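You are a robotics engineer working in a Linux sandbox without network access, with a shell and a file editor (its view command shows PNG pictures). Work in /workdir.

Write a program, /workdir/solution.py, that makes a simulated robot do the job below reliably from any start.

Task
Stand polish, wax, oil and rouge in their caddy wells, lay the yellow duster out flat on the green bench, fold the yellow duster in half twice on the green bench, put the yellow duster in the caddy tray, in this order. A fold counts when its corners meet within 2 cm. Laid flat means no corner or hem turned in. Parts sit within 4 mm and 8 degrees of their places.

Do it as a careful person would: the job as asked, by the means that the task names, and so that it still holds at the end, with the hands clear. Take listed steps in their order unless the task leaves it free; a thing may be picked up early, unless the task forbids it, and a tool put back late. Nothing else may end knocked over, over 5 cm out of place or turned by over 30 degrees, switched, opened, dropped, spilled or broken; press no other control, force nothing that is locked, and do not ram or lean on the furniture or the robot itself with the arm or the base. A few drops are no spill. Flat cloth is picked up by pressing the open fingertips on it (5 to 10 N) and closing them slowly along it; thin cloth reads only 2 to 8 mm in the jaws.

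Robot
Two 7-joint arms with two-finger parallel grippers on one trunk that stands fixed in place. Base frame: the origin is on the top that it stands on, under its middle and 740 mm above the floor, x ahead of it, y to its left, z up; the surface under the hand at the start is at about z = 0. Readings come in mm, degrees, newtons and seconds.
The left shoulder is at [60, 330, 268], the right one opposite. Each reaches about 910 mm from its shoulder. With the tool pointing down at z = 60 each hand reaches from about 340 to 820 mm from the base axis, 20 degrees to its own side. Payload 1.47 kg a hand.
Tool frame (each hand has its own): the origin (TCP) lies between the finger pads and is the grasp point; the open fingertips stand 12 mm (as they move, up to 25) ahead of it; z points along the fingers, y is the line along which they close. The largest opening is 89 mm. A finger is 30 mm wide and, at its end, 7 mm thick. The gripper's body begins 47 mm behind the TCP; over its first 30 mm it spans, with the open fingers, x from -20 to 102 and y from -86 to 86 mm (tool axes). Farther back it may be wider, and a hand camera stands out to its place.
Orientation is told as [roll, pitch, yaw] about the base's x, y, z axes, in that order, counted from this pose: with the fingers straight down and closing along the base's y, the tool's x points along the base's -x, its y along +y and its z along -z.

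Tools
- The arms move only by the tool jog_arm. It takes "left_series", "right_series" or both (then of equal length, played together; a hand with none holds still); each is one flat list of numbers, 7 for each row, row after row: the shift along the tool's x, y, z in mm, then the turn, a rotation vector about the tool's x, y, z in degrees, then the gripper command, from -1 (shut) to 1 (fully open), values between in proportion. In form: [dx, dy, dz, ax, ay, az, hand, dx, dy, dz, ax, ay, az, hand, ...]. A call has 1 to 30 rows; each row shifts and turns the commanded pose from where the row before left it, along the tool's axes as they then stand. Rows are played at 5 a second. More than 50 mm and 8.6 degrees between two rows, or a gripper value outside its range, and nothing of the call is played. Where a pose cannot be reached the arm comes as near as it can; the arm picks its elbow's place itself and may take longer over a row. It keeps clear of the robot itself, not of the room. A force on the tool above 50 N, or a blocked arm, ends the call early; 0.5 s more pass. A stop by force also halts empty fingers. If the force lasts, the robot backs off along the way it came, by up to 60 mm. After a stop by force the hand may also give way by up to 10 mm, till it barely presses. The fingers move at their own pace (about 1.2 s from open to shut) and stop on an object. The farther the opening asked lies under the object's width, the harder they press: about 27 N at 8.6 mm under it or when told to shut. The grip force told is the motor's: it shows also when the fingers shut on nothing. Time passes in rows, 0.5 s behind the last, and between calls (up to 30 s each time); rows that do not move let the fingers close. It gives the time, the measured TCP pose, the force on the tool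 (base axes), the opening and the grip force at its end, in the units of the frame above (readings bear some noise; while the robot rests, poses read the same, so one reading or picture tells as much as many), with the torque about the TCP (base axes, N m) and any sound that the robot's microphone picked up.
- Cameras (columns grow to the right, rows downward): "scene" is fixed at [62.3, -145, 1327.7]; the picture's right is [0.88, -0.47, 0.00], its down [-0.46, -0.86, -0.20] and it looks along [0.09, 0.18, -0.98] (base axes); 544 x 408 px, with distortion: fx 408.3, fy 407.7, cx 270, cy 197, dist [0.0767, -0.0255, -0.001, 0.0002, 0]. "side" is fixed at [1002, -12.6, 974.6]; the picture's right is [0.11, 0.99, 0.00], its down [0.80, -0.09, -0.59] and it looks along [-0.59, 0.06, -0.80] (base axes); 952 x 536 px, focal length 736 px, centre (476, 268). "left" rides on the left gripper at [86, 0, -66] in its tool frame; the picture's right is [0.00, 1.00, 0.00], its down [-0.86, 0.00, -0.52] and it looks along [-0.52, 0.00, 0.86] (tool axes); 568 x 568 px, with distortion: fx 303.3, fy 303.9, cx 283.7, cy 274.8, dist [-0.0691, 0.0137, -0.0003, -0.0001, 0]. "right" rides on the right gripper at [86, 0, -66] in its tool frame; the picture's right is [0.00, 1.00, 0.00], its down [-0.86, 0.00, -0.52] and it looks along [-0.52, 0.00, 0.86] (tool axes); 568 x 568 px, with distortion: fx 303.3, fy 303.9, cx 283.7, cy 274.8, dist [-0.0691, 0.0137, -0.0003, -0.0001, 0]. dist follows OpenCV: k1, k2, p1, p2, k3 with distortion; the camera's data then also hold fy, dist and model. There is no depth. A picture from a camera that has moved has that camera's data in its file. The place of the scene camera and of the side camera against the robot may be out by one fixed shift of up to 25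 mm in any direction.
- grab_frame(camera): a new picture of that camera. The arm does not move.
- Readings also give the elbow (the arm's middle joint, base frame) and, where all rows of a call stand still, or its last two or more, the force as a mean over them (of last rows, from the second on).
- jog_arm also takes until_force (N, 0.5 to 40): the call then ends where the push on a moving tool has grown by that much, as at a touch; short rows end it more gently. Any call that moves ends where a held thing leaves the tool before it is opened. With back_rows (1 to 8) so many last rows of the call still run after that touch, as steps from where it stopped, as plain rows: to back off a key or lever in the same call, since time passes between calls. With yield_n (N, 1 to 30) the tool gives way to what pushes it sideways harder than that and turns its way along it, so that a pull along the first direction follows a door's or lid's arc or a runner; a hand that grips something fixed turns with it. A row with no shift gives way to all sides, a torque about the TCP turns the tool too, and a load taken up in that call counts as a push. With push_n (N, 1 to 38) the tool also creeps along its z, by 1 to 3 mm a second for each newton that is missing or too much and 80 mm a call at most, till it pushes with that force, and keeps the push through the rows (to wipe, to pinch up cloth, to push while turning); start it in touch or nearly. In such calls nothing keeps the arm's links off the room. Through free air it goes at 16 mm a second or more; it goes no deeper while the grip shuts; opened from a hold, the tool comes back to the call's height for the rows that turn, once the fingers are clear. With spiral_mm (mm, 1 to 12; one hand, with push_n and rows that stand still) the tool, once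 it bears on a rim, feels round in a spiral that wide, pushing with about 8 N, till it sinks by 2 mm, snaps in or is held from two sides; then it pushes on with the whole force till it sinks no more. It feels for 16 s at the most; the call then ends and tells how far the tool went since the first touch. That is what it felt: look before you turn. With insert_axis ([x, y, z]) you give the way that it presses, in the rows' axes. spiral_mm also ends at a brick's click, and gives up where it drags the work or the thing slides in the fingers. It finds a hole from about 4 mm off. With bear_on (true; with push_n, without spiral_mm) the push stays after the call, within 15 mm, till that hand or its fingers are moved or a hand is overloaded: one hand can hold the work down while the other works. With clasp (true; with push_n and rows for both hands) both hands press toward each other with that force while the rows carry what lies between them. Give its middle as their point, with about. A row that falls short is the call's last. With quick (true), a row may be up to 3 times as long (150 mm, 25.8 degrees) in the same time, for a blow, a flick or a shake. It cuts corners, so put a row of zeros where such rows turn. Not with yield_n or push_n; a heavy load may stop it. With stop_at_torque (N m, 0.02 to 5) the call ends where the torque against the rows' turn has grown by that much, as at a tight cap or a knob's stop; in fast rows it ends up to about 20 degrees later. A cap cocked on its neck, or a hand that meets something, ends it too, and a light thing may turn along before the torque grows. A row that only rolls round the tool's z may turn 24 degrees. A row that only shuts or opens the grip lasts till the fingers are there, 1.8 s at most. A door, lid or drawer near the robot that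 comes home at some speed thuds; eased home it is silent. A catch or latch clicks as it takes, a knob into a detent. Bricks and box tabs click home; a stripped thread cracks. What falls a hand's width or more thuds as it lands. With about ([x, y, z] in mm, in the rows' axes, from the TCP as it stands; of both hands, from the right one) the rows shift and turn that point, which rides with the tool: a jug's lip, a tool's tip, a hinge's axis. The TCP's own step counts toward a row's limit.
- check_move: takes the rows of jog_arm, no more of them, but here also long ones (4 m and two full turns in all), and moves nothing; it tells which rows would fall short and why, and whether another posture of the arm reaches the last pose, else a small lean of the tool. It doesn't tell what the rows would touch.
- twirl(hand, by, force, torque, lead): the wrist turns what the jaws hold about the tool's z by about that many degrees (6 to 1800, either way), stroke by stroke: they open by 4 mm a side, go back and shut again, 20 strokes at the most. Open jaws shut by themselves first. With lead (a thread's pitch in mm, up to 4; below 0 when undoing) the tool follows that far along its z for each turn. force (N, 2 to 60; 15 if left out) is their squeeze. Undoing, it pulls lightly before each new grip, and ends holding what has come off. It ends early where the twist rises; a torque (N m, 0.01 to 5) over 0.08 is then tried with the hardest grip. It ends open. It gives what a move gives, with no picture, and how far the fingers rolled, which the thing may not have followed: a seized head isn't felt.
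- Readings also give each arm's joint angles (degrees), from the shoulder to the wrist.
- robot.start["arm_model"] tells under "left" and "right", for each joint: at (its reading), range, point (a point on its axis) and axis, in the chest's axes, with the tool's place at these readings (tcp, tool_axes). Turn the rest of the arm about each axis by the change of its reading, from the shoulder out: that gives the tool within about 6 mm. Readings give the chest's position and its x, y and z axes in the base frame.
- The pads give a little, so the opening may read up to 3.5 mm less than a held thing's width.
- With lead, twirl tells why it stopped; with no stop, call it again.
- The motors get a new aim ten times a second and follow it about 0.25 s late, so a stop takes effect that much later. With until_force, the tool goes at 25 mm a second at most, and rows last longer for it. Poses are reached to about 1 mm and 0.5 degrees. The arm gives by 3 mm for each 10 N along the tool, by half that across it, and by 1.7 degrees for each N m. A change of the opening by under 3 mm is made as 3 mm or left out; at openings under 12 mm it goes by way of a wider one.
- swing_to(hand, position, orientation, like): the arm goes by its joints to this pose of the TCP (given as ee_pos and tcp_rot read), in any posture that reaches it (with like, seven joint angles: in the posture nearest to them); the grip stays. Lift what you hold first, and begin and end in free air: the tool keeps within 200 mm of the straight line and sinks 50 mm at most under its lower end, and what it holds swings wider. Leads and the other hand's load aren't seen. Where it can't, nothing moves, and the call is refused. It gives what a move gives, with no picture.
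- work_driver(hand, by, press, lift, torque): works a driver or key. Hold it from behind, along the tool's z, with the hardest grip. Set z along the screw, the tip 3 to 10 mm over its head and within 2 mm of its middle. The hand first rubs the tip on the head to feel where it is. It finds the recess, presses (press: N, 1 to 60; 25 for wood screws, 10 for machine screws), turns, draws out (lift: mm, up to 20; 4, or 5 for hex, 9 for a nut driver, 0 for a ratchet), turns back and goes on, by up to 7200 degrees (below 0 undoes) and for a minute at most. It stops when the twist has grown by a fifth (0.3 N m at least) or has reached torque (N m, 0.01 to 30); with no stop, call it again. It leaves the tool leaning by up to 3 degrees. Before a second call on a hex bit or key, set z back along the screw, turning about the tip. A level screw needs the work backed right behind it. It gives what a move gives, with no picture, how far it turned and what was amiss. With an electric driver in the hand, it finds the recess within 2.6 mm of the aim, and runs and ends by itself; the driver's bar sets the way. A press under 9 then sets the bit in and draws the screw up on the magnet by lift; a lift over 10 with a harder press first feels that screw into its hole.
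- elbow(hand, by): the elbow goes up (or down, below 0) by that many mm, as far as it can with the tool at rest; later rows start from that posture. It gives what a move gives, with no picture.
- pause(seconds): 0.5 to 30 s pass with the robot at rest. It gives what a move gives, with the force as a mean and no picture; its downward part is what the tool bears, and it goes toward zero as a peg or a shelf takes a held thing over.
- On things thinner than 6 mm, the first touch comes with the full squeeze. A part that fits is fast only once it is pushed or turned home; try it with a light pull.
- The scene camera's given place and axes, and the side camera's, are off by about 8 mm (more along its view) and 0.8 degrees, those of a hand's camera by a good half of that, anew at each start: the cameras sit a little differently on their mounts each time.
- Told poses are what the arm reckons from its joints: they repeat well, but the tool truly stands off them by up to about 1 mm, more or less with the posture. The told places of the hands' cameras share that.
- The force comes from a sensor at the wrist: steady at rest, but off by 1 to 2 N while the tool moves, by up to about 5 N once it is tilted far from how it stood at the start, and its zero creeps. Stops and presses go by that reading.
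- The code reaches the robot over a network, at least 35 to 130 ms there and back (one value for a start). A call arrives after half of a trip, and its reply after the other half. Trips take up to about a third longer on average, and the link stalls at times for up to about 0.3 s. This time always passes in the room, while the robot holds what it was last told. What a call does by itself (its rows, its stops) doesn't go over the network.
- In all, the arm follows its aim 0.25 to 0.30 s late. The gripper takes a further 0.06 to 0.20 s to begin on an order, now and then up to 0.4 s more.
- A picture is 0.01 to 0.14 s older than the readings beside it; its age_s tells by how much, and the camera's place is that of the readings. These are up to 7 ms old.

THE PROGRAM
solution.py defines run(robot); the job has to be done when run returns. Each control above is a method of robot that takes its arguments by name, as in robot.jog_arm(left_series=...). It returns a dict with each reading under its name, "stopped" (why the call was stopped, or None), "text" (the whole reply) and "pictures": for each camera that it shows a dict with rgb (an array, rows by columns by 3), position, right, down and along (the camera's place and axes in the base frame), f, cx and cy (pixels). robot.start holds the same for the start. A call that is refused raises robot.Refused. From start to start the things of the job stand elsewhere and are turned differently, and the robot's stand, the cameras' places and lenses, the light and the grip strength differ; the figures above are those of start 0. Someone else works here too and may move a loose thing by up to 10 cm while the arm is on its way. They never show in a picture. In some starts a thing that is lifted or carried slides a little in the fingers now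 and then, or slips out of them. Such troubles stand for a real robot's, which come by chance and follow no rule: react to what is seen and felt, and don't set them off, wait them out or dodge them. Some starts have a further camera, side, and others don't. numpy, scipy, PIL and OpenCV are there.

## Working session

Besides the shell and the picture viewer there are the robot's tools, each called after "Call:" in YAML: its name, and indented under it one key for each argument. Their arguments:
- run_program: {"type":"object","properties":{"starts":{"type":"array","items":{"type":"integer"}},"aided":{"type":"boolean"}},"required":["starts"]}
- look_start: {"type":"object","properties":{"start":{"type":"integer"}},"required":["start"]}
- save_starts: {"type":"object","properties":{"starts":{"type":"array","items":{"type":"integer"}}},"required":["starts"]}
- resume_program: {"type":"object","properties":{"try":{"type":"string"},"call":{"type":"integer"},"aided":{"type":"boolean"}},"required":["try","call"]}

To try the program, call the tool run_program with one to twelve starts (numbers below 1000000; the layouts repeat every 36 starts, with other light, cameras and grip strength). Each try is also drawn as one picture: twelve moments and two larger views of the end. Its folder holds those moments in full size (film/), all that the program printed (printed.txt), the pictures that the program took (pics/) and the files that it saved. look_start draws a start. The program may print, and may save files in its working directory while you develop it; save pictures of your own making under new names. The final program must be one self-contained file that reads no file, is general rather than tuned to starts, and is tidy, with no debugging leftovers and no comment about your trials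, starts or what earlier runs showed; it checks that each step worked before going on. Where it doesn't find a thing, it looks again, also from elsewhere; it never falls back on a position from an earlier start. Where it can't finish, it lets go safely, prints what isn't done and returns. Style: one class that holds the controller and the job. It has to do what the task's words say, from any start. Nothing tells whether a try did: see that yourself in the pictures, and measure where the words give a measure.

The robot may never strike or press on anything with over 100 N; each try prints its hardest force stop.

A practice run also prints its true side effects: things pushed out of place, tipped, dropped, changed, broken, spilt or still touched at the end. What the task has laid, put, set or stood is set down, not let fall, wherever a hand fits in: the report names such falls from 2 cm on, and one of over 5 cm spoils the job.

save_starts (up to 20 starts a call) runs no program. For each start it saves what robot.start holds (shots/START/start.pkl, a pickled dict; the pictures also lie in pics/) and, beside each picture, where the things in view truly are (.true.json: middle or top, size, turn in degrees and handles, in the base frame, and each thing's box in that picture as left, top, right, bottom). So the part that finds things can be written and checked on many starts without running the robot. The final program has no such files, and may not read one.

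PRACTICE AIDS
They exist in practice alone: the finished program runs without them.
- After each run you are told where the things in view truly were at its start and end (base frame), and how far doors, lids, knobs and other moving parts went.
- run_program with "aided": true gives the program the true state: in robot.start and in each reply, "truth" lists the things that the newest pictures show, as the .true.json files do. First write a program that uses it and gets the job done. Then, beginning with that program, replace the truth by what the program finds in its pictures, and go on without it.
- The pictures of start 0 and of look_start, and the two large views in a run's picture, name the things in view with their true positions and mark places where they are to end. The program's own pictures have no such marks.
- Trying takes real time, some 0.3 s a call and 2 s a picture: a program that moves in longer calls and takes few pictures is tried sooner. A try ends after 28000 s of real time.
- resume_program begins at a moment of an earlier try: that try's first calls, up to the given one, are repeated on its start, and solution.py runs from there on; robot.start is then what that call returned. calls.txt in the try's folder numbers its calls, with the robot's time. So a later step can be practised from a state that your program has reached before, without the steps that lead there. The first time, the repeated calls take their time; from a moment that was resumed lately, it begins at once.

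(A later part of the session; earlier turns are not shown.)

View /workdir/viz/a.png

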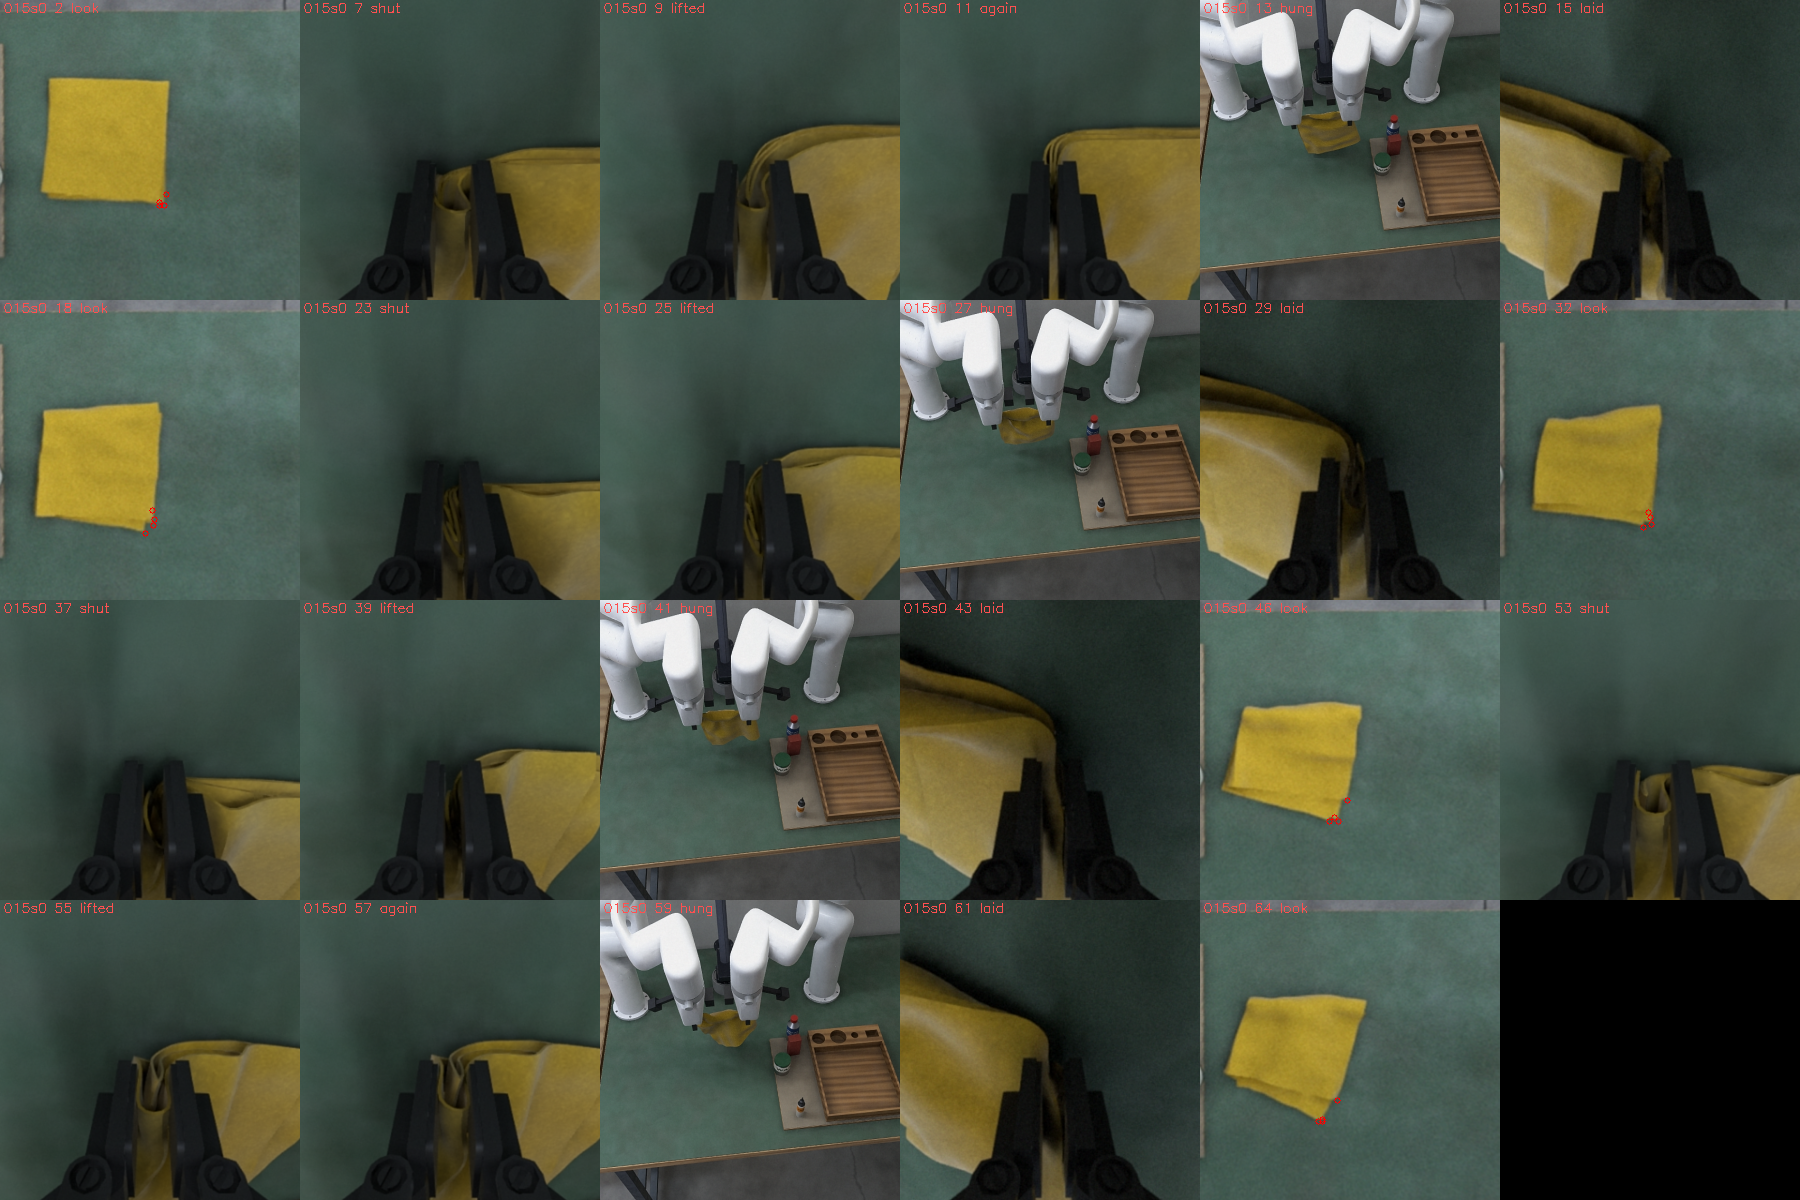

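```bash
cd /workdir; ls; ls src dev; wc -l src/*; cat build.sh; cat src/a_head.py src/b_motion.py
```

```text
build.sh
dev
exp
pics
runs
shots
solution.py
src
start0
viz
dev:
a.py
closeups.py
common.py
dry.py
load_sol.py
looks.py
mounts.pkl
pics.py
pk.py
recs.py
t_cal.py
t_cal2.py
t_corner.py
t_elbow.py
t_feat.py
vis.py

src:
a_head.py
b_motion.py
c_vision.py
dev.py
e_cloth.py
x1.py
x2.py
x3.py
   60 src/a_head.py
  158 src/b_motion.py
  187 src/c_vision.py
   33 src/dev.py
  239 src/e_cloth.py
   27 src/x1.py
   42 src/x2.py
   89 src/x3.py
  835 total
#!/bin/bash
cd /workdir; out=""; for p in "$@"; do out="$out src/$p.py"; done; cat $out > solution.py; python3 -c "import ast;ast.parse(open('/workdir/solution.py').read())"
"""Fill the polishing caddy, then spread the duster, fold it twice and lay it in the tray.

Lengths are in mm and angles in degrees, in the robot's base frame.
"""
import cv2
import numpy as np
from scipy.spatial.transform import Rotation

HANDS = ("left", "right")
SIDE_OF = {"left": 1, "right": -1}
SHOULDER = {"left": np.array([60.0, 330.0, 268.0]), "right": np.array([60.0, -330.0, 268.0])}
UPPER_ARM, FOREARM, WRIST_BACK, WRIST_ASIDE = 297.7, 351.2, 247.0, 76.0
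ELBOW_LEAN = 120.0          # an upper arm that leans farther back comes near the wall
OPEN = 88.7
FINGERTIP = 25.0            # ahead of the TCP, with the jaws nearly shut
CAMERA = np.array([86.0, 0.0, -66.0])
DOWN = np.diag([-1.0, 1.0, -1.0])
UP = np.array([0.0, 0.0, 1.0])

# The caddy in its own frame: the wells lie along y at the low end of x.
CADDY_HALF, CADDY_TOP, CADDY_FLOOR = np.array([142.0, 112.0]), 41.0, 14.0
TRAY, TRAY_HALF = np.array([29.0, 0.0]), np.array([107.0, 106.0])
WELLS = {name: np.array([-109.0, y]) for name, y in (("polish", -85), ("wax", -23), ("oil", 29), ("rouge", 84))}

DUSTER = 330.0              # length of a hem
BITE = 44.0                 # opening from which cloth is pinched
MAP_X, MAP_Y = (100, 700), (-480, 280)


class Hitch(Exception):
    """A step did not go as planned and has to be tried again."""


def rot(vector):
    return Rotation.from_rotvec(np.asarray(vector, float), degrees=True).as_matrix()


def unit(vector):
    vector = np.asarray(vector, float)
    return vector / np.maximum(np.linalg.norm(vector, axis=-1, keepdims=True), 1e-9)


def heading(vector):
    return np.degrees(np.arctan2(vector[1], vector[0]))


def toward(angle):
    return np.array([np.cos(np.radians(angle)), np.sin(np.radians(angle))])


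def across(vector):
    """The plane vector turned a quarter turn to the left."""
    return np.asarray(vector) @ [[0.0, 1.0], [-1.0, 0.0]]


def tool(yaw, lean=(0.0, 0.0)):
    """Fingers down, the camera facing yaw; lean swings the fingertips toward +x and +y."""
    return rot([lean[1], -lean[0], 0]) @ rot([0, 0, yaw]) @ DOWN


class CaddyJob:
    """The controller of both arms and the job that they do."""

    def __init__(self, robot):
        self.robot = robot
        self.now = dict(robot.start)
        self.grip = {hand: OPEN for hand in HANDS}
        self.mount = np.zeros(6)        # shift and turn of the left camera from its told place
        self.caddy = None               # x, y and turn
        self.spot = None                # middle of the clear part of the bench

    # ---------------------------------------------------------------- arms

    def call(self, name, **arguments):
        try:
            reply = getattr(self.robot, name)(**arguments)
        except self.robot.Refused as refusal:
            raise Hitch(f"{name} was refused: {refusal}") from None
        self.now.update(reply)
        return reply

    def pos(self, hand):
        return np.array(self.now[hand + "_ee_pos"], float)

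    def ori(self, hand):
        return Rotation.from_euler("xyz", self.now[hand + "_tcp_rot"], degrees=True).as_matrix() @ DOWN

    def force(self, hand):
        return np.array(self.now[hand + "_wrist_force"], float)

    def opening(self, hand):
        return self.now[hand + "_opening"]

    @staticmethod
    def split(axes):
        """An orientation as the swing of the fingers out of the vertical and the yaw."""
        pivot = np.cross(axes[:, 2], UP)
        swing = unit(pivot) * np.degrees(np.arctan2(np.linalg.norm(pivot), -axes[2, 2]))
        return swing, heading((rot(-swing) @ axes @ DOWN)[:, 0])

    @staticmethod
    def arm_shape(hand, point, axes):
        """Azimuth of the arm's plane, angle of the upper arm in it, and distance to the wrist."""
        wrist = point - WRIST_BACK * axes[:, 2] - SHOULDER[hand]
        out = unit(wrist * [1, 1, 0])
        wrist = wrist + WRIST_ASIDE * unit(np.cross(axes[:, 2], np.cross(out, UP)))
        reach = np.linalg.norm(wrist)
        bend = np.arccos(np.clip((UPPER_ARM**2 + reach**2 - FOREARM**2) / (2 * UPPER_ARM * reach), -1, 1))
        return heading(out), np.degrees(bend + np.arctan2(wrist[2], wrist @ out)), reach

    def elbow_lean(self, hand, point, axes):
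        """How far back the upper arm may lean; the arm does not always turn fully to the side."""
        wrist = point - WRIST_BACK * axes[:, 2]
        return self.arm_shape(hand, point - [0, 0.4 * (wrist[1] - SHOULDER[hand][1]), 0], axes)[1]

    def can_reach(self, hand, point, axes):
        point = np.asarray(point, float)
        return self.elbow_lean(hand, point, axes) < ELBOW_LEAN + 3 and 140 < self.arm_shape(hand, point, axes)[2] < 636

    def off_wall(self, hand, point, axes):
        """The point, moved out from the shoulder until the elbow keeps clear of the wall."""
        point = np.array(point, float)
        out = unit((point - SHOULDER[hand]) * [1, 0.4, 0])
        while self.elbow_lean(hand, point, axes) > ELBOW_LEAN:
            point += 2 * out
        return point

    def roll_at(self, hand, point, axes):
        """About what the last joint reads at this pose."""
        turn = self.split(axes)[1] - self.arm_shape(hand, point, axes)[0]
        return SIDE_OF[hand] * (turn % 360 - 180)

    def leg(self, hand, start, end):
        """The poses between two poses, as a function of the share of the way gone."""
        (swing0, yaw0), (swing1, yaw1) = self.split(start[1]), self.split(end[1])
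        turn = (SIDE_OF[hand] * (self.roll_at(hand, *end) - self.roll_at(hand, *start))
                + self.arm_shape(hand, *end)[0] - self.arm_shape(hand, *start)[0])
        slack = [np.linalg.norm(self.off_wall(hand, *pose) - pose[0]) for pose in (start, end)]

        def pose_at(share):
            axes = rot(swing0 + share * (swing1 - swing0)) @ rot([0, 0, yaw0 + share * turn]) @ DOWN
            point = start[0] + share * (end[0] - start[0])
            push = self.off_wall(hand, point, axes) - point
            needed = np.linalg.norm(push) - np.interp(share, (0, 1), slack)
            return point + unit(push) * max(needed, 0), axes

        return pose_at, np.linalg.norm(end[0] - start[0]), np.hypot(turn, np.linalg.norm(swing1 - swing0))

    def rows_for(self, paths, step):
        """Rows for jog_arm, and where they end.

        A path is a list of (point, axes, opening, least number of rows); None keeps what there is.
        """
        state = {hand: (self.pos(hand), self.ori(hand), self.grip[hand]) for hand in paths}
        rows = {hand: [] for hand in paths}
        for stage in zip(*paths.values()):
            legs, count = {}, 1
            for hand, waypoint in zip(paths, stage):
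                *goal, least = (*waypoint, None, None, None)[:4]
                goal = [old if new is None else np.asarray(new, float) for old, new in zip(state[hand], goal)]
                pose_at, length, angle = self.leg(hand, state[hand][:2], goal[:2])
                count = max(count, least or 1, int(np.ceil(length / step)), int(np.ceil(angle / 7.5)))
                legs[hand] = pose_at, state[hand][2] if least else goal[2], goal[2]
                state[hand] = goal
            while True:
                shares = np.linspace(0, 1, count + 1)
                poses = {hand: [pose_at(share) for share in shares] for hand, (pose_at, _, _) in legs.items()}
                if all(np.linalg.norm(b[0] - a[0]) < 49 for way in poses.values() for a, b in zip(way, way[1:])):
                    break
                count += 1
            for hand, way in poses.items():
                for (p0, r0), (p1, r1), width in zip(way, way[1:], np.interp(shares[1:], (0, 1), legs[hand][1:])):
                    turn = Rotation.from_matrix(r0.T @ r1).as_rotvec(degrees=True)
                    rows[hand].append([*(r0.T @ (p1 - p0)), *turn, np.clip(2 * width / OPEN - 1, -1, 1)])
        return rows, state

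    def move(self, paths, step=40.0, **options):
        """Play the paths together. With options, returns why the call stopped, if it did."""
        rows, ends = self.rows_for(paths, step)
        for first in range(0, len(next(iter(rows.values()))), 30):
            series = {hand + "_series": np.ravel(rows[hand][first:first + 30]).tolist() for hand in paths}
            stopped = self.call("jog_arm", **series, **options)["stopped"]
            if stopped:
                break
        if stopped and (not options or "limit" in stopped or "blocked" in stopped):
            raise Hitch(stopped)
        for hand, (point, _, width) in ends.items():
            self.grip[hand] = float(width)
            if not options and np.linalg.norm(self.pos(hand) - point) > 12:
                raise Hitch(f"the {hand} hand fell short")
        return stopped

    def go(self, hand, *waypoints, **options):
        return self.move({hand: waypoints}, **options)

    def straighten(self, hand):
        """Bring the elbow back over the line from the shoulder to the wrist."""
        point, axes = self.pos(hand), self.ori(hand)
        azimuth, lean, _ = self.arm_shape(hand, point, axes)
        joints = self.now[hand + "_joint angles"]
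        like = [-SIDE_OF[hand] * azimuth, 80 - lean, 0, joints[3], 0, joints[5], self.roll_at(hand, point, axes)]
        if abs(joints[0] - like[0]) > 25:
            self.call("swing_to", hand=hand, position=point.tolist(), orientation=self.now[hand + "_tcp_rot"],
                      like=[float(angle) for angle in like])

    @staticmethod
    def viewpoint(eye, target, yaw):
        """Tool pose that puts the camera at eye, the part of its picture above the fingers on target."""
        along = unit(np.subtract(target, eye))
        right = np.r_[across(toward(yaw)), 0]
        right = unit(right - along * (right @ along))
        axes = np.column_stack([np.cross(right, along), right, along]) @ rot([0, 12, 0])
        return eye - axes @ CAMERA, axes

    def park(self, hand):
        point = [370, 330, 300] if hand == "left" else [370, -430, 260]
        return point, tool(180), OPEN
```

```bash
cd /workdir; cat src/c_vision.py src/dev.py
```

```text
    # ---------------------------------------------------------------- pictures

    def picture(self):
        view = dict(self.call("grab_frame", camera="left")["pictures"]["left"])
        view["image"] = cv2.GaussianBlur(view["rgb"].astype(np.float32), (0, 0), 0.7)
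        return view

    def camera(self, view, mount=None):
        mount = self.mount if mount is None else mount
        axes = np.column_stack([view["right"], view["down"], view["along"]])
        return view["position"] + axes @ mount[:3], axes @ rot(mount[3:])

    def project(self, view, points, mount=None):
        eye, axes = self.camera(view, mount)
        local = (points - eye) @ axes
        x, y = (np.clip(local[..., k] / np.maximum(local[..., 2], 1), -1.6, 1.6) for k in (0, 1))
        k1, k2, p1, p2, k3 = view.get("dist", [0] * 5)
        r = x * x + y * y
        gain = 1 + r * (k1 + r * (k2 + r * k3))
        column = view["f"] * (x * gain + 2 * p1 * x * y + p2 * (r + 2 * x * x)) + view["cx"]
        row = view.get("fy", view["f"]) * (y * gain + p1 * (r + 2 * y * y) + 2 * p2 * x * y) + view["cy"]
        return np.stack([column, row], -1)

    @staticmethod
    def sample(image, pixels):
        pixels = pixels.astype(np.float32)
        return cv2.remap(image, pixels[..., 0], pixels[..., 1], cv2.INTER_LINEAR)

    def colours_at(self, view, places, height):
        points = np.concatenate([places, np.full(places.shape[:-1] + (1,), height)], -1)
        return self.sample(view["image"], self.project(view, points))

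    def plan_view(self, view, xs, ys, height):
        """The picture laid onto a level plane; rows follow xs and columns ys."""
        return self.colours_at(view, np.stack(np.meshgrid(xs, ys, indexing="ij"), -1), height)

    # ---------------------------------------------------------------- seeing the duster

    @staticmethod
    def yellowness(colours):
        red, green, blue = np.moveaxis(colours, -1, 0)
        return (np.minimum(red, 1.1 * green) - blue - 1.2 * np.maximum(red - 1.3 * green, 0)) / (colours.max(-1) + 12)

    def outline(self, view, height=1.5, xs=np.arange(*MAP_X), ys=np.arange(*MAP_Y)):
        """The duster's outline, anticlockwise in steps of 2 mm, or None."""
        colours = self.plan_view(view, xs, ys, height)
        yellow = self.yellowness(colours)
        if np.sum(yellow > 0.45) < 2000:
            return None
        level = np.median(yellow[yellow > 0.45])
        core = cv2.morphologyEx((yellow > 0.8 * level).astype(np.uint8), cv2.MORPH_OPEN, np.ones((5, 5), np.uint8))
        mask = ((yellow > 0.55 * level) & (cv2.dilate(core, np.ones((21, 21), np.uint8)) > 0)).astype(np.uint8)
        mask = cv2.morphologyEx(mask, cv2.MORPH_OPEN, np.ones((3, 3), np.uint8))
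        mask = cv2.morphologyEx(mask, cv2.MORPH_CLOSE, np.ones((5, 5), np.uint8))
        contours = cv2.findContours(mask, cv2.RETR_EXTERNAL, cv2.CHAIN_APPROX_NONE)[0]
        if not contours or max(map(cv2.contourArea, contours)) < 2000:
            return None
        ring = max(contours, key=cv2.contourArea)[:, 0, ::-1] + np.array([xs[0], ys[0]], float)
        if cv2.contourArea(ring.astype(np.float32), True) < 0:
            ring = ring[::-1]
        ring = np.mean([np.roll(ring, shift, 0) for shift in range(-2, 3)], 0)
        run = np.r_[0, np.cumsum(np.linalg.norm(np.roll(ring, -1, 0) - ring, axis=1))]
        return np.column_stack([np.interp(np.arange(0, run[-1], 2.0), run[:-1], ring[:, k]) for k in (0, 1)])

    @staticmethod
    def bends(ring, span):
        """Inner angle at each point of the outline, between the points so many steps away."""
        ahead, behind = np.roll(ring, -span, 0) - ring, np.roll(ring, span, 0) - ring
        return np.degrees(np.arctan2(np.sum(across(ahead) * behind, 1), np.sum(ahead * behind, 1))) % 360

    def tips(self, view, ring):
        """Where the outline sticks out, each place with the odds that it is a corner lying free."""
        inward = across(unit(np.roll(ring, -2, 0) - np.roll(ring, 2, 0)))
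        depths = np.array([-30.0, -7, 3, 8, 14, 20])[:, None]
        light = np.log(self.colours_at(view, ring[:, None] + inward[:, None] * depths, 1.5)[..., 1] + 1)
        near, far = self.bends(ring, 6), self.bends(ring, 16)
        bend, count, found = (near + far) / 2, len(ring), []
        for i in np.flatnonzero(bend < 150):
            if np.argmin(bend[np.arange(i - 10, i + 11) % count]) != 10:
                continue
            hems = light[np.r_[i - 22:i - 4, i + 5:i + 23] % count]
            shadow, ripple = np.clip(hems[:, 0] - hems[:, 1], 0, 0.4).mean(), hems[:, 2:].std()
            doubt = 0.07 * abs(near[i] - 100) + 0.02 * abs(far[i] - 93) + 7 * (shadow + ripple) - 2.4
            edges = [unit(ring[(i + 22 * way) % count] - ring[(i + 3 * way) % count]) for way in (1, -1)]
            found.append(dict(index=i, place=ring[i], edges=edges, odds=1 / (1 + np.exp(doubt))))
        return found

    @staticmethod
    def quadrangle(ring):
        """The four corners, anticlockwise, at which the outline's sides meet, and how far it strays."""
        box = cv2.boxPoints(cv2.minAreaRect(ring.astype(np.float32))).astype(float)
        marks = np.sort([np.argmin(np.linalg.norm(ring - corner, axis=1)) for corner in box])
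        sides = [np.roll(ring, -a, 0)[:(b - a) % len(ring)] for a, b in zip(marks, np.roll(marks, -1))]
        if min(map(len, sides)) < 40:
            return box, np.inf, np.inf
        corners, blunt = [], 0.0
        for before, after in zip(sides[-1:] + sides[:-1], sides):
            parts = before[-34:-6], after[6:34]
            normals = [np.linalg.svd(part - part.mean(0))[2][1] for part in parts]
            if abs(normals[0] @ normals[1]) > 0.7:
                return box, np.inf, np.inf
            corners.append(np.linalg.solve(normals, [n @ part.mean(0) for n, part in zip(normals, parts)]))
            blunt = max(blunt, np.linalg.norm(ring - corners[-1], axis=1).min())
        corners = np.array(corners)
        wavy = max(np.abs((side - a) @ across(unit(b - a))).max()
                   for side, a, b in zip(sides, corners, np.roll(corners, -1, 0)))
        return corners, blunt, wavy

    # ---------------------------------------------------------------- seeing the caddy

    @staticmethod
    def caddy_edges():
        """Points on the edges of the caddy's top face, and the normals that point onto that face."""
        points, normals = [], []

        def frame(low, high, counts, sense):
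            for axis in (0, 1):
                for level, way in ((low[axis], sense), (high[axis], -sense)):
                    for share in (np.arange(counts[axis]) + 0.5) / counts[axis]:
                        point = np.add(low, share * np.subtract(high, low))
                        point[axis] = level
                        points.append(point)
                        normals.append(way * np.eye(2)[axis])

        frame(-CADDY_HALF, CADDY_HALF, (24, 28), 1)
        frame(TRAY - TRAY_HALF, TRAY + TRAY_HALF, (24, 20), -1)
        frame(WELLS["rouge"] - [13, 19], WELLS["rouge"] + [13, 19], (5, 4), -1)
        for name, radius, count in (("polish", 20, 28), ("wax", 25, 32), ("oil", 11, 16)):
            for angle in np.arange(count) * 360 / count:
                points.append(WELLS[name] + radius * toward(angle))
                normals.append(toward(angle))
        return np.array(points), np.array(normals)

    @staticmethod
    def on_caddy(caddy, places, height=CADDY_TOP):
        level = np.asarray(places, float) @ rot([0, 0, caddy[2]])[:2, :2].T + caddy[:2]
        return np.concatenate([level, np.full(level.shape[:-1] + (1,), height)], -1)

    def seek(self, view, pixels, normals, reach, contrast):
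        """The best edge on each normal within reach; contrast rates the colours inside and outside."""
        steps = np.arange(-reach - 1, reach + 1.01, 0.5)
        colours = self.sample(view["image"], pixels[:, None] + steps[None, :, None] * normals[:, None])
        rating, steps = contrast(colours[:, 4:], colours[:, :-4]), steps[2:-2]
        best = np.clip(np.argmax(rating * (1 - 0.4 * (steps / reach) ** 2), 1), 1, len(steps) - 2)
        before, peak, after = (rating[np.arange(len(best)), best + k] for k in (-1, 0, 1))
        offset = steps[best] + 0.25 * np.clip((before - after) / np.minimum(before - 2 * peak + after, -1e-6), -2, 2)
        inside = np.all((pixels > reach + 2) & (pixels < np.array(view["image"].shape[1::-1]) - reach - 3), 1)
        return pixels + offset[:, None] * normals, np.maximum(peak, 0) * inside

    @staticmethod
    def settle(misfit, values, weights, prior, spread, scale):
        """Robust Gauss-Newton steps on the values, held to the prior within the spread."""
        for _ in range(3):
            errors = misfit(values)
            slopes = np.column_stack([(misfit(values + 0.05 * e) - errors) / 0.05 for e in np.eye(len(values))])
            trust = weights / (1 + (errors / scale) ** 2) ** 2
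            values = values - np.linalg.solve(slopes.T @ (trust[:, None] * slopes) + np.diag(spread ** -2.0),
                                              slopes.T @ (trust * errors) + (values - prior) / spread**2)
        return values, misfit(values)

    def fit_caddy(self, views, caddy, calibrate=False, reaches=(8, 5, 3, 2, 2)):
        """The caddy's pose, the camera's mount, and the share of the edges that were found."""
        points, normals = self.caddy_edges()
        values = np.r_[caddy, self.mount]
        prior = np.r_[caddy, np.zeros(6) if calibrate else self.mount]
        spread = np.r_[100, 100, 30, [8, 8, 8, 1.2, 1.2, 1.2] if calibrate else [1e-3] * 6]

        def pixels(view, values, shift=0.0):
            return self.project(view, self.on_caddy(values, points + shift), values[3:])

        def wood(inner, outer):
            warm = inner[..., 0] > 1.15 * inner[..., 2]
            return (inner - outer) @ [1, 0.3, -0.7] / (inner[..., 0].max(1, keepdims=True) + 20) * warm

        for reach in reaches:
            found = []
            for view in views:
                here = pixels(view, values)
                normal = across(unit(pixels(view, values, across(normals)) - here))
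                normal *= np.sign(np.sum(normal * (pixels(view, values, normals) - here), 1))[:, None]
                found.append((view, normal, *self.seek(view, here, normal, reach, wood)))
            weights = np.concatenate([np.clip(rating / 0.1, 0, 1) ** 2 for *_, rating in found])
            values, errors = self.settle(
                lambda v: np.concatenate([np.sum((pixels(view, v) - at) * n, 1) for view, n, at, _ in found]),
                values, weights, prior, spread, reach / 2)
        return values[:3], values[3:], np.mean(weights * (np.abs(errors) < 0.8))



import time, pickle, json
class Dev(CaddyJob):
    def __init__(self, robot):
        super().__init__(robot); self.n = 0; self.t0 = time.time(); self.tag = ""
        for h in HANDS:
            o = self.opening(h); self.grip[h] = OPEN if o > 80 else 0 if o < 15 else o
    def call(self, name, **kw):
        r = super().call(name, **kw); self.n += 1
        if name == "grab_frame":
            cam = kw["camera"]; d = dict(r["pictures"][cam])
            d.update(tag=self.tag, cam=cam, truth=r.get("truth"), n=self.n, mount=self.mount, caddy=self.caddy, spot=self.spot, now={k: v for k, v in self.now.items() if k.startswith(("left", "right"))})
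            d["rgb"] = cv2.imencode(".png", d["rgb"][..., ::-1])[1].tobytes()
            pickle.dump(d, open("p%03d_%s_%s.pkl" % (self.n, cam, self.tag), "wb"))
        elif name != "check_move":
            print(self.n, r["t"], name, r["stopped"], *[(self.now[h + "_ee_pos"], self.now[h + "_joint angles"], self.now[h + "_elbow"], self.now[h + "_opening"], self.now[h + "_wrist_force"]) for h in HANDS], file=open("moves.txt", "a"))
            for h in HANDS:
                if r[h + "_elbow"][0] < -100: self.note("ELBOW", h, r[h + "_elbow"], self.pos(h))
        return r
    def note(self, *a):
        f = lambda x: np.round(x, 1).tolist() if isinstance(x, (np.ndarray, float, np.floating)) else [f(y) for y in x] if isinstance(x, (list, tuple)) else {k: f(v) for k, v in x.items()} if isinstance(x, dict) else x
        print("[%d %.0fs %.0fr]" % (self.n, self.now["t"], time.time() - self.t0), *[f(x) for x in a], file=open("log.txt", "a"))
    def mark(self, tag): self.tag = tag
    def tr(self, name):
        for t in self.now.get("truth") or []:
            if name in t["name"]: return t
    def snap(self, cam, tag):
        self.tag = tag
        try: self.call("grab_frame", camera=cam)
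        except Hitch: return
        t = self.tr("duster")
        if t: self.note("snap", tag, np.array(t["own_corners"]).astype(int), t["top_z"], t["lies_open"])
```

```bash
cd /workdir; cat src/e_cloth.py
```

```text
    # ---------------------------------------------------------------- handling cloth

    def look_at_duster(self):
        """A picture from above the clear part of the bench, and the duster's outline in it."""
        x, y = self.spot
        for eye, target in (([x - 15, y + 100], [x - 15, y]), ([x - 15, 230], [x - 15, 230]), ([x - 60, y + 60], [x - 100, y - 200])):
            self.move({"left": [(*self.viewpoint([*eye, 560], [*target, 0], 180), OPEN)], "right": [self.park("right")]})
            view = self.picture()
            for hand in HANDS:
                self.straighten(hand)
            ring = self.outline(view)
            if ring is not None:
                return view, ring
        raise Hitch("the duster is nowhere to be seen")

    def can_pinch(self, hand, place, yaw):
        point = np.array([*place, FINGERTIP + 2])
        turn = yaw - self.arm_shape(hand, point, tool(yaw))[0]
        return (self.can_reach(hand, point, tool(yaw)) and 15 < turn < 345
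                and place[0] < self.spot[0] + DUSTER / 2 + 10 and -385 < place[1] < self.caddy[1] - CADDY_HALF[1] - 50)

    def pinch(self, grips, width, draw=0.0):
        """Press the open fingertips on the cloth, shut them and lift a little; grips are (place, yaw)."""
        self.move({hand: [(self.off_wall(hand, [*place, 130], tool(yaw)), tool(yaw), width), ([*place, 60],), ([*place, 42],)]
                   for hand, (place, yaw) in grips.items()})
        self.move({hand: [([*place, FINGERTIP + 6],)] for hand, (place, _) in grips.items()}, step=4, until_force=6)
        self.move({hand: [(None, None, None, 3)] for hand in grips}, push_n=8)
        middle = np.mean([self.pos(hand) for hand in grips], 0)
        shut = {hand: [(self.pos(hand) + draw * unit((middle - self.pos(hand)) * [1, 1, 0]), None, 0, 4), (None, None, None, 3)]
                for hand in grips}
        if self.move(shut, push_n=8):
            self.move({hand: [(None, None, 0, 5)] for hand in grips}, push_n=8)
        self.note("pinched", [(hand, self.pos(hand), self.force(hand), self.opening(hand)) for hand in grips])
        self.move({hand: [(self.pos(hand) + 30 * UP,)] for hand in grips})
        self.check_hold(grips)

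    def check_hold(self, hands):
        if min(self.opening(hand) for hand in hands) < 1.2:
            raise Hitch("a hand does not hold the duster")

    def let_go(self):
        """Set down whatever cloth a hand has, and take both hands up."""
        for hand in HANDS:
            if self.grip[hand] < BITE and self.opening(hand) > 0.5:
                down = self.off_wall(hand, [*self.pos(hand)[:2], FINGERTIP + 20], self.ori(hand))
                if self.pos(hand)[2] > 150:
                    self.go(hand, ([*down[:2], 150],))
                self.go(hand, (down,), step=5, until_force=6)
        self.move({hand: [(None, None, BITE + 10, 3),
                          (self.off_wall(hand, [*self.pos(hand)[:2], max(self.pos(hand)[2], 160)], self.ori(hand)),)]
                   for hand in HANDS})

    def carry(self, stages, twist, step=25.0):
        """Move the hands as the ends of a bar.

        A stage is (middle, heading from the right hand to the left, gap, leans, opening, rows);
        twist is each hand's yaw against the bar.
        """
        paths = {hand: [] for hand in HANDS}
        for stage in stages:
            middle, angle, gap, leans, width, rows = (*stage, None, None, None)[:6]
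            for hand, lean in zip(HANDS, leans or ((0, 0), (0, 0))):
                point = middle + np.r_[toward(angle), 0] * SIDE_OF[hand] * gap / 2
                paths[hand].append((point, tool(angle + twist[hand], lean), width, rows))
        self.move(paths, step=step)

    def bar(self):
        span = self.pos("left") - self.pos("right")
        return (self.pos("left") + self.pos("right")) / 2, heading(span), np.linalg.norm(span)

    def swing_bar(self, middle, angle, gap, twist):
        """Take the hands to another place and heading without their coming nearer to each other."""
        start, turn, _ = self.bar()
        stages = []
        for share in np.linspace(0, 1, 2 + int(abs(angle - turn) // 20))[1:]:
            point, now = start + share * (middle - start), turn + share * (angle - turn)
            end = point - np.r_[toward(now), 0] * gap / 2
            point += self.off_wall("right", end, tool(now + twist["right"])) - end
            stages.append((point, now, gap))
        self.carry(stages, twist, step=35)

    # ---------------------------------------------------------------- laying it flat

    def corner_grip(self, tip, partner):
        """Where and how to pinch a tip of the outline, the outer finger just at its edge."""
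        span = unit(partner - tip["place"])
        hem = max(tip["edges"], key=lambda edge: edge @ span)
        veer = np.clip((heading(hem) - heading(span) + 180) % 360 - 180, -25, 25)
        along, inward = toward(heading(span) + veer), unit(sum(tip["edges"]))
        side = across(along) * np.clip(across(along) @ inward / 0.6, -1, 1)
        return tip["place"] + along * (BITE / 2 + 2) + side * 12, veer

    def best_pair(self, ring, tips, held, rng):
        """The two tips most likely to be the ends of one hem, as grips for both hands, or None."""
        best, choice = 0.0, None
        for left in tips:
            for right in tips:
                span = left["place"] - right["place"]
                chord, angle = np.linalg.norm(span), heading(span)
                if chord < 165 + BITE or not -20 < angle < 140:
                    continue
                grips = {}
                for hand, tip, other in (("left", left, right), ("right", right, left)):
                    place, veer = self.corner_grip(tip, other["place"])
                    grips[hand] = place, angle + 90 + veer
                if not all(self.can_pinch(hand, *grip) for hand, grip in grips.items()):
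                    continue
                steps = (left["index"] - right["index"]) % len(ring)
                way = 2.0 * min(steps, len(ring) - steps)
                straight = np.exp(-(((way - chord) / 30) ** 2))
                stale = sum(np.linalg.norm(tip["place"] - place) < 60 for tip in (left, right) for place in held)
                worth = (1 + left["odds"] + right["odds"] + straight * (0.5 + 1.5 * np.exp(-(((way - DUSTER + 3) / 14) ** 2)))
                         - 0.9 * (chord > DUSTER + 20) - 0.35 * stale + rng.uniform(0, 0.15))
                if worth > best:
                    best, choice = worth, grips
        self.note("tips", [(t["place"], round(t["odds"], 2)) for t in tips], "worth", best, choice)
        return choice

    def draw_out(self, ring, tips, rng):
        """Hang the duster from one tip and trail it across the bench."""
        x, y = self.spot
        for tip in sorted(tips, key=lambda tip: -tip["odds"] - rng.uniform(0, 0.2)):
            inward = unit(sum(tip["edges"]))
            place, yaw = tip["place"] + inward * BITE / 2, heading(inward) % 180 + 90
            hands = [hand for hand in HANDS[::-1] if self.can_pinch(hand, place, yaw)]
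            if hands:
                break
        else:
            raise Hitch("no part of the duster can be reached")
        hand, other = hands[0], HANDS[hands[0] == "left"]
        self.move({other: [self.park(other)]})
        self.pinch({hand: (place, yaw)}, BITE)
        start, end = ([x - 20, -300], [x - 20, y + 140]) if hand == "right" else ([x - 20, y + 160], [x - 20, y - 120])
        self.go(hand, (self.off_wall(hand, [*place, 200], tool(yaw)),), ([*start, 470], tool(180)), step=35)
        self.check_hold([hand])
        self.go(hand, ([*np.add(start, end) / 2, 200],), ([*end, FINGERTIP + 10],), (None, None, BITE + 10, 4), ([*end, 150],), step=25)

    def spread_once(self, ring, grips):
        """Hang the duster taut between the hands and trail it onto the bench; returns where they let go."""
        span = grips["left"][0] - grips["right"][0]
        outward = across(span) @ (ring.mean(0) - grips["right"][0]) > 0
        self.pinch(grips, BITE, draw=BITE / 4)
        twist = {"left": 90, "right": 90}
        x, y = self.spot
        self.swing_bar(np.array([x, y, 370]), 90, max(self.bar()[2] - 10, 150), twist)
        self.check_hold(HANDS)
        middle, angle, gap = self.bar()
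        self.move({hand: [(self.pos(hand) + [0, SIDE_OF[hand] * max(380 - gap, 2) / 2, 0],)] for hand in HANDS}, step=5, until_force=2.5)
        self.check_hold(HANDS)
        gap = self.bar()[2] - 6
        self.note("stretched", gap, "outward", outward, [self.opening(h) for h in HANDS])
        y = max(y, gap / 2 - 252)
        way, lean = (1, -25) if outward else (-1, 15)
        high, low = ((lean, 0),) * 2, ((0, 0) if outward else (-8, 0),) * 2
        self.carry([([x - way * 162, y, 360], 90, gap, high), ([x - way * 150, y, 305], 90, gap, high),
                    ([x + way * 15, y, 130], 90, gap, low), ([x + way * 115, y, 48], 90, gap, low),
                    ([x + way * 153, y, 36], 90, gap, low)], twist)
        self.check_hold(HANDS)
        self.release_hem(x + way * 153, y, gap, low, twist)
        return [np.array([x + way * 160, y + side * (gap / 2 + 25)]) for side in (1, -1)]

    def release_hem(self, x, y, gap, low, twist):
        self.carry([([x, y, 29], 90, gap, low), ([x, y, 29], 90, gap + BITE, low, BITE, 4), ([x, y, 29], 90, gap + BITE, low, None, 2),
                    ([max(x, 300), y, 100], 90, gap + BITE, low)], twist)

    def lies_flat(self, ring):
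        corners, blunt, wavy = self.quadrangle(ring)
        sides = np.linalg.norm(corners - np.roll(corners, 1, 0), axis=1)
        cover = cv2.contourArea(ring.astype(np.float32)) / DUSTER**2
        self.note("flat?", corners, sides, "blunt", blunt, "wavy", wavy, "cover", 100 * cover)
        return cover > 0.955 and sides.min() > DUSTER - 14 and blunt < 7 and wavy < 12

    def spread(self, rng):
        held, idle = [], 0
        for _ in range(16):
            self.mark("look")
            view, ring = self.look_at_duster()
            if self.lies_flat(ring):
                return ring
            tips = self.tips(view, ring)
            grips = self.best_pair(ring, tips, held, rng)
            try:
                if grips:
                    held = self.spread_once(ring, grips)
                else:
                    self.draw_out(ring, tips, rng)
                    held = []
            except Hitch as hitch:
                self.note("HITCH", hitch)
                self.let_go()
        raise Hitch("the duster would not lie flat")

    # ---------------------------------------------------------------- folding it

    @staticmethod
    def midline(corners, direction):
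        """Ends of the outline's middle line that runs most nearly along direction: (left, right)."""
        middles = (corners + np.roll(corners, -1, 0)) / 2
        k = np.argmax((middles - np.roll(middles, 2, 0)) @ direction)
        return middles[k], middles[k - 2]

    def fold(self, corners, angle, twist, start):
        """Lift the duster by its middle line and trail both halves down to the same side."""
        ends = self.midline(corners, toward(angle))
        line = unit(ends[0] - ends[1])
        self.pinch({hand: (end - SIDE_OF[hand] * 11 * line, heading(line) + twist[hand]) for hand, end in zip(HANDS, ends)}, 50)
        middle, turn, gap = self.bar()
        way = np.array([0, 1.0, 0]) if angle == 0 else np.array([1.0, 0, 0])
        self.carry([([*middle[:2], 195], turn, gap), ([*start, 195], angle, gap)], twist)
        self.check_hold(HANDS)
        self.mark("hung"); self.snap("side", "hung")
        self.trail(np.array([*start, 0.0]), way, angle, gap, twist, 160)

    def trail(self, start, way, angle, gap, twist, length, leans=None):
        stages = [(15, 165), (90, 75), (length - 25, 36), (length - 5, 31)]
        self.carry([(start + way * ahead + UP * z, angle, gap, leans) for ahead, z in stages], twist, step=18)
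        self.check_hold(HANDS)
        self.mark("trailed"); self.snap("side", "trailed")
        self.carry([(start + way * (length + 5) + UP * 33, angle, gap, leans, 40, 4),
                    (start + way * (length + 25) + UP * 55, angle, gap, leans, None, 3),
                    (start + way * (length + 25) + UP * 130, angle, gap, leans)], twist)

    def stow(self, corners, margin):
        """Take the folded duster by its last fold and lay it in the tray."""
        twist = {"left": 180, "right": 0}
        far = np.argmax((corners + np.roll(corners, -1, 0))[:, 0])
        ends = corners[(far + 1) % 4], corners[far]
        line = unit(ends[0] - ends[1])
        self.pinch({hand: (end - SIDE_OF[hand] * 13 * line + across(line) * (margin + BITE / 2), heading(line) + twist[hand])
                    for hand, end in zip(HANDS, ends)}, BITE)
        middle, turn, gap = self.bar()
        start = self.on_caddy(self.caddy, TRAY - [78, 0], CADDY_FLOOR)
        angle, leans = 90 + self.caddy[2], ((0, 0), (0, 20))
        self.carry([([middle[0] - 60, middle[1], 150], turn, gap), ([400, middle[1], 300], angle, gap),
                    ([400, start[1], 300], angle, gap, leans), (start + UP * 195, angle, gap, leans)], twist)
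        self.check_hold(HANDS)
        self.mark("hung"); self.snap("side", "hung")
        self.trail(start, np.r_[toward(self.caddy[2]), 0], angle, gap, twist, 140, leans)
```

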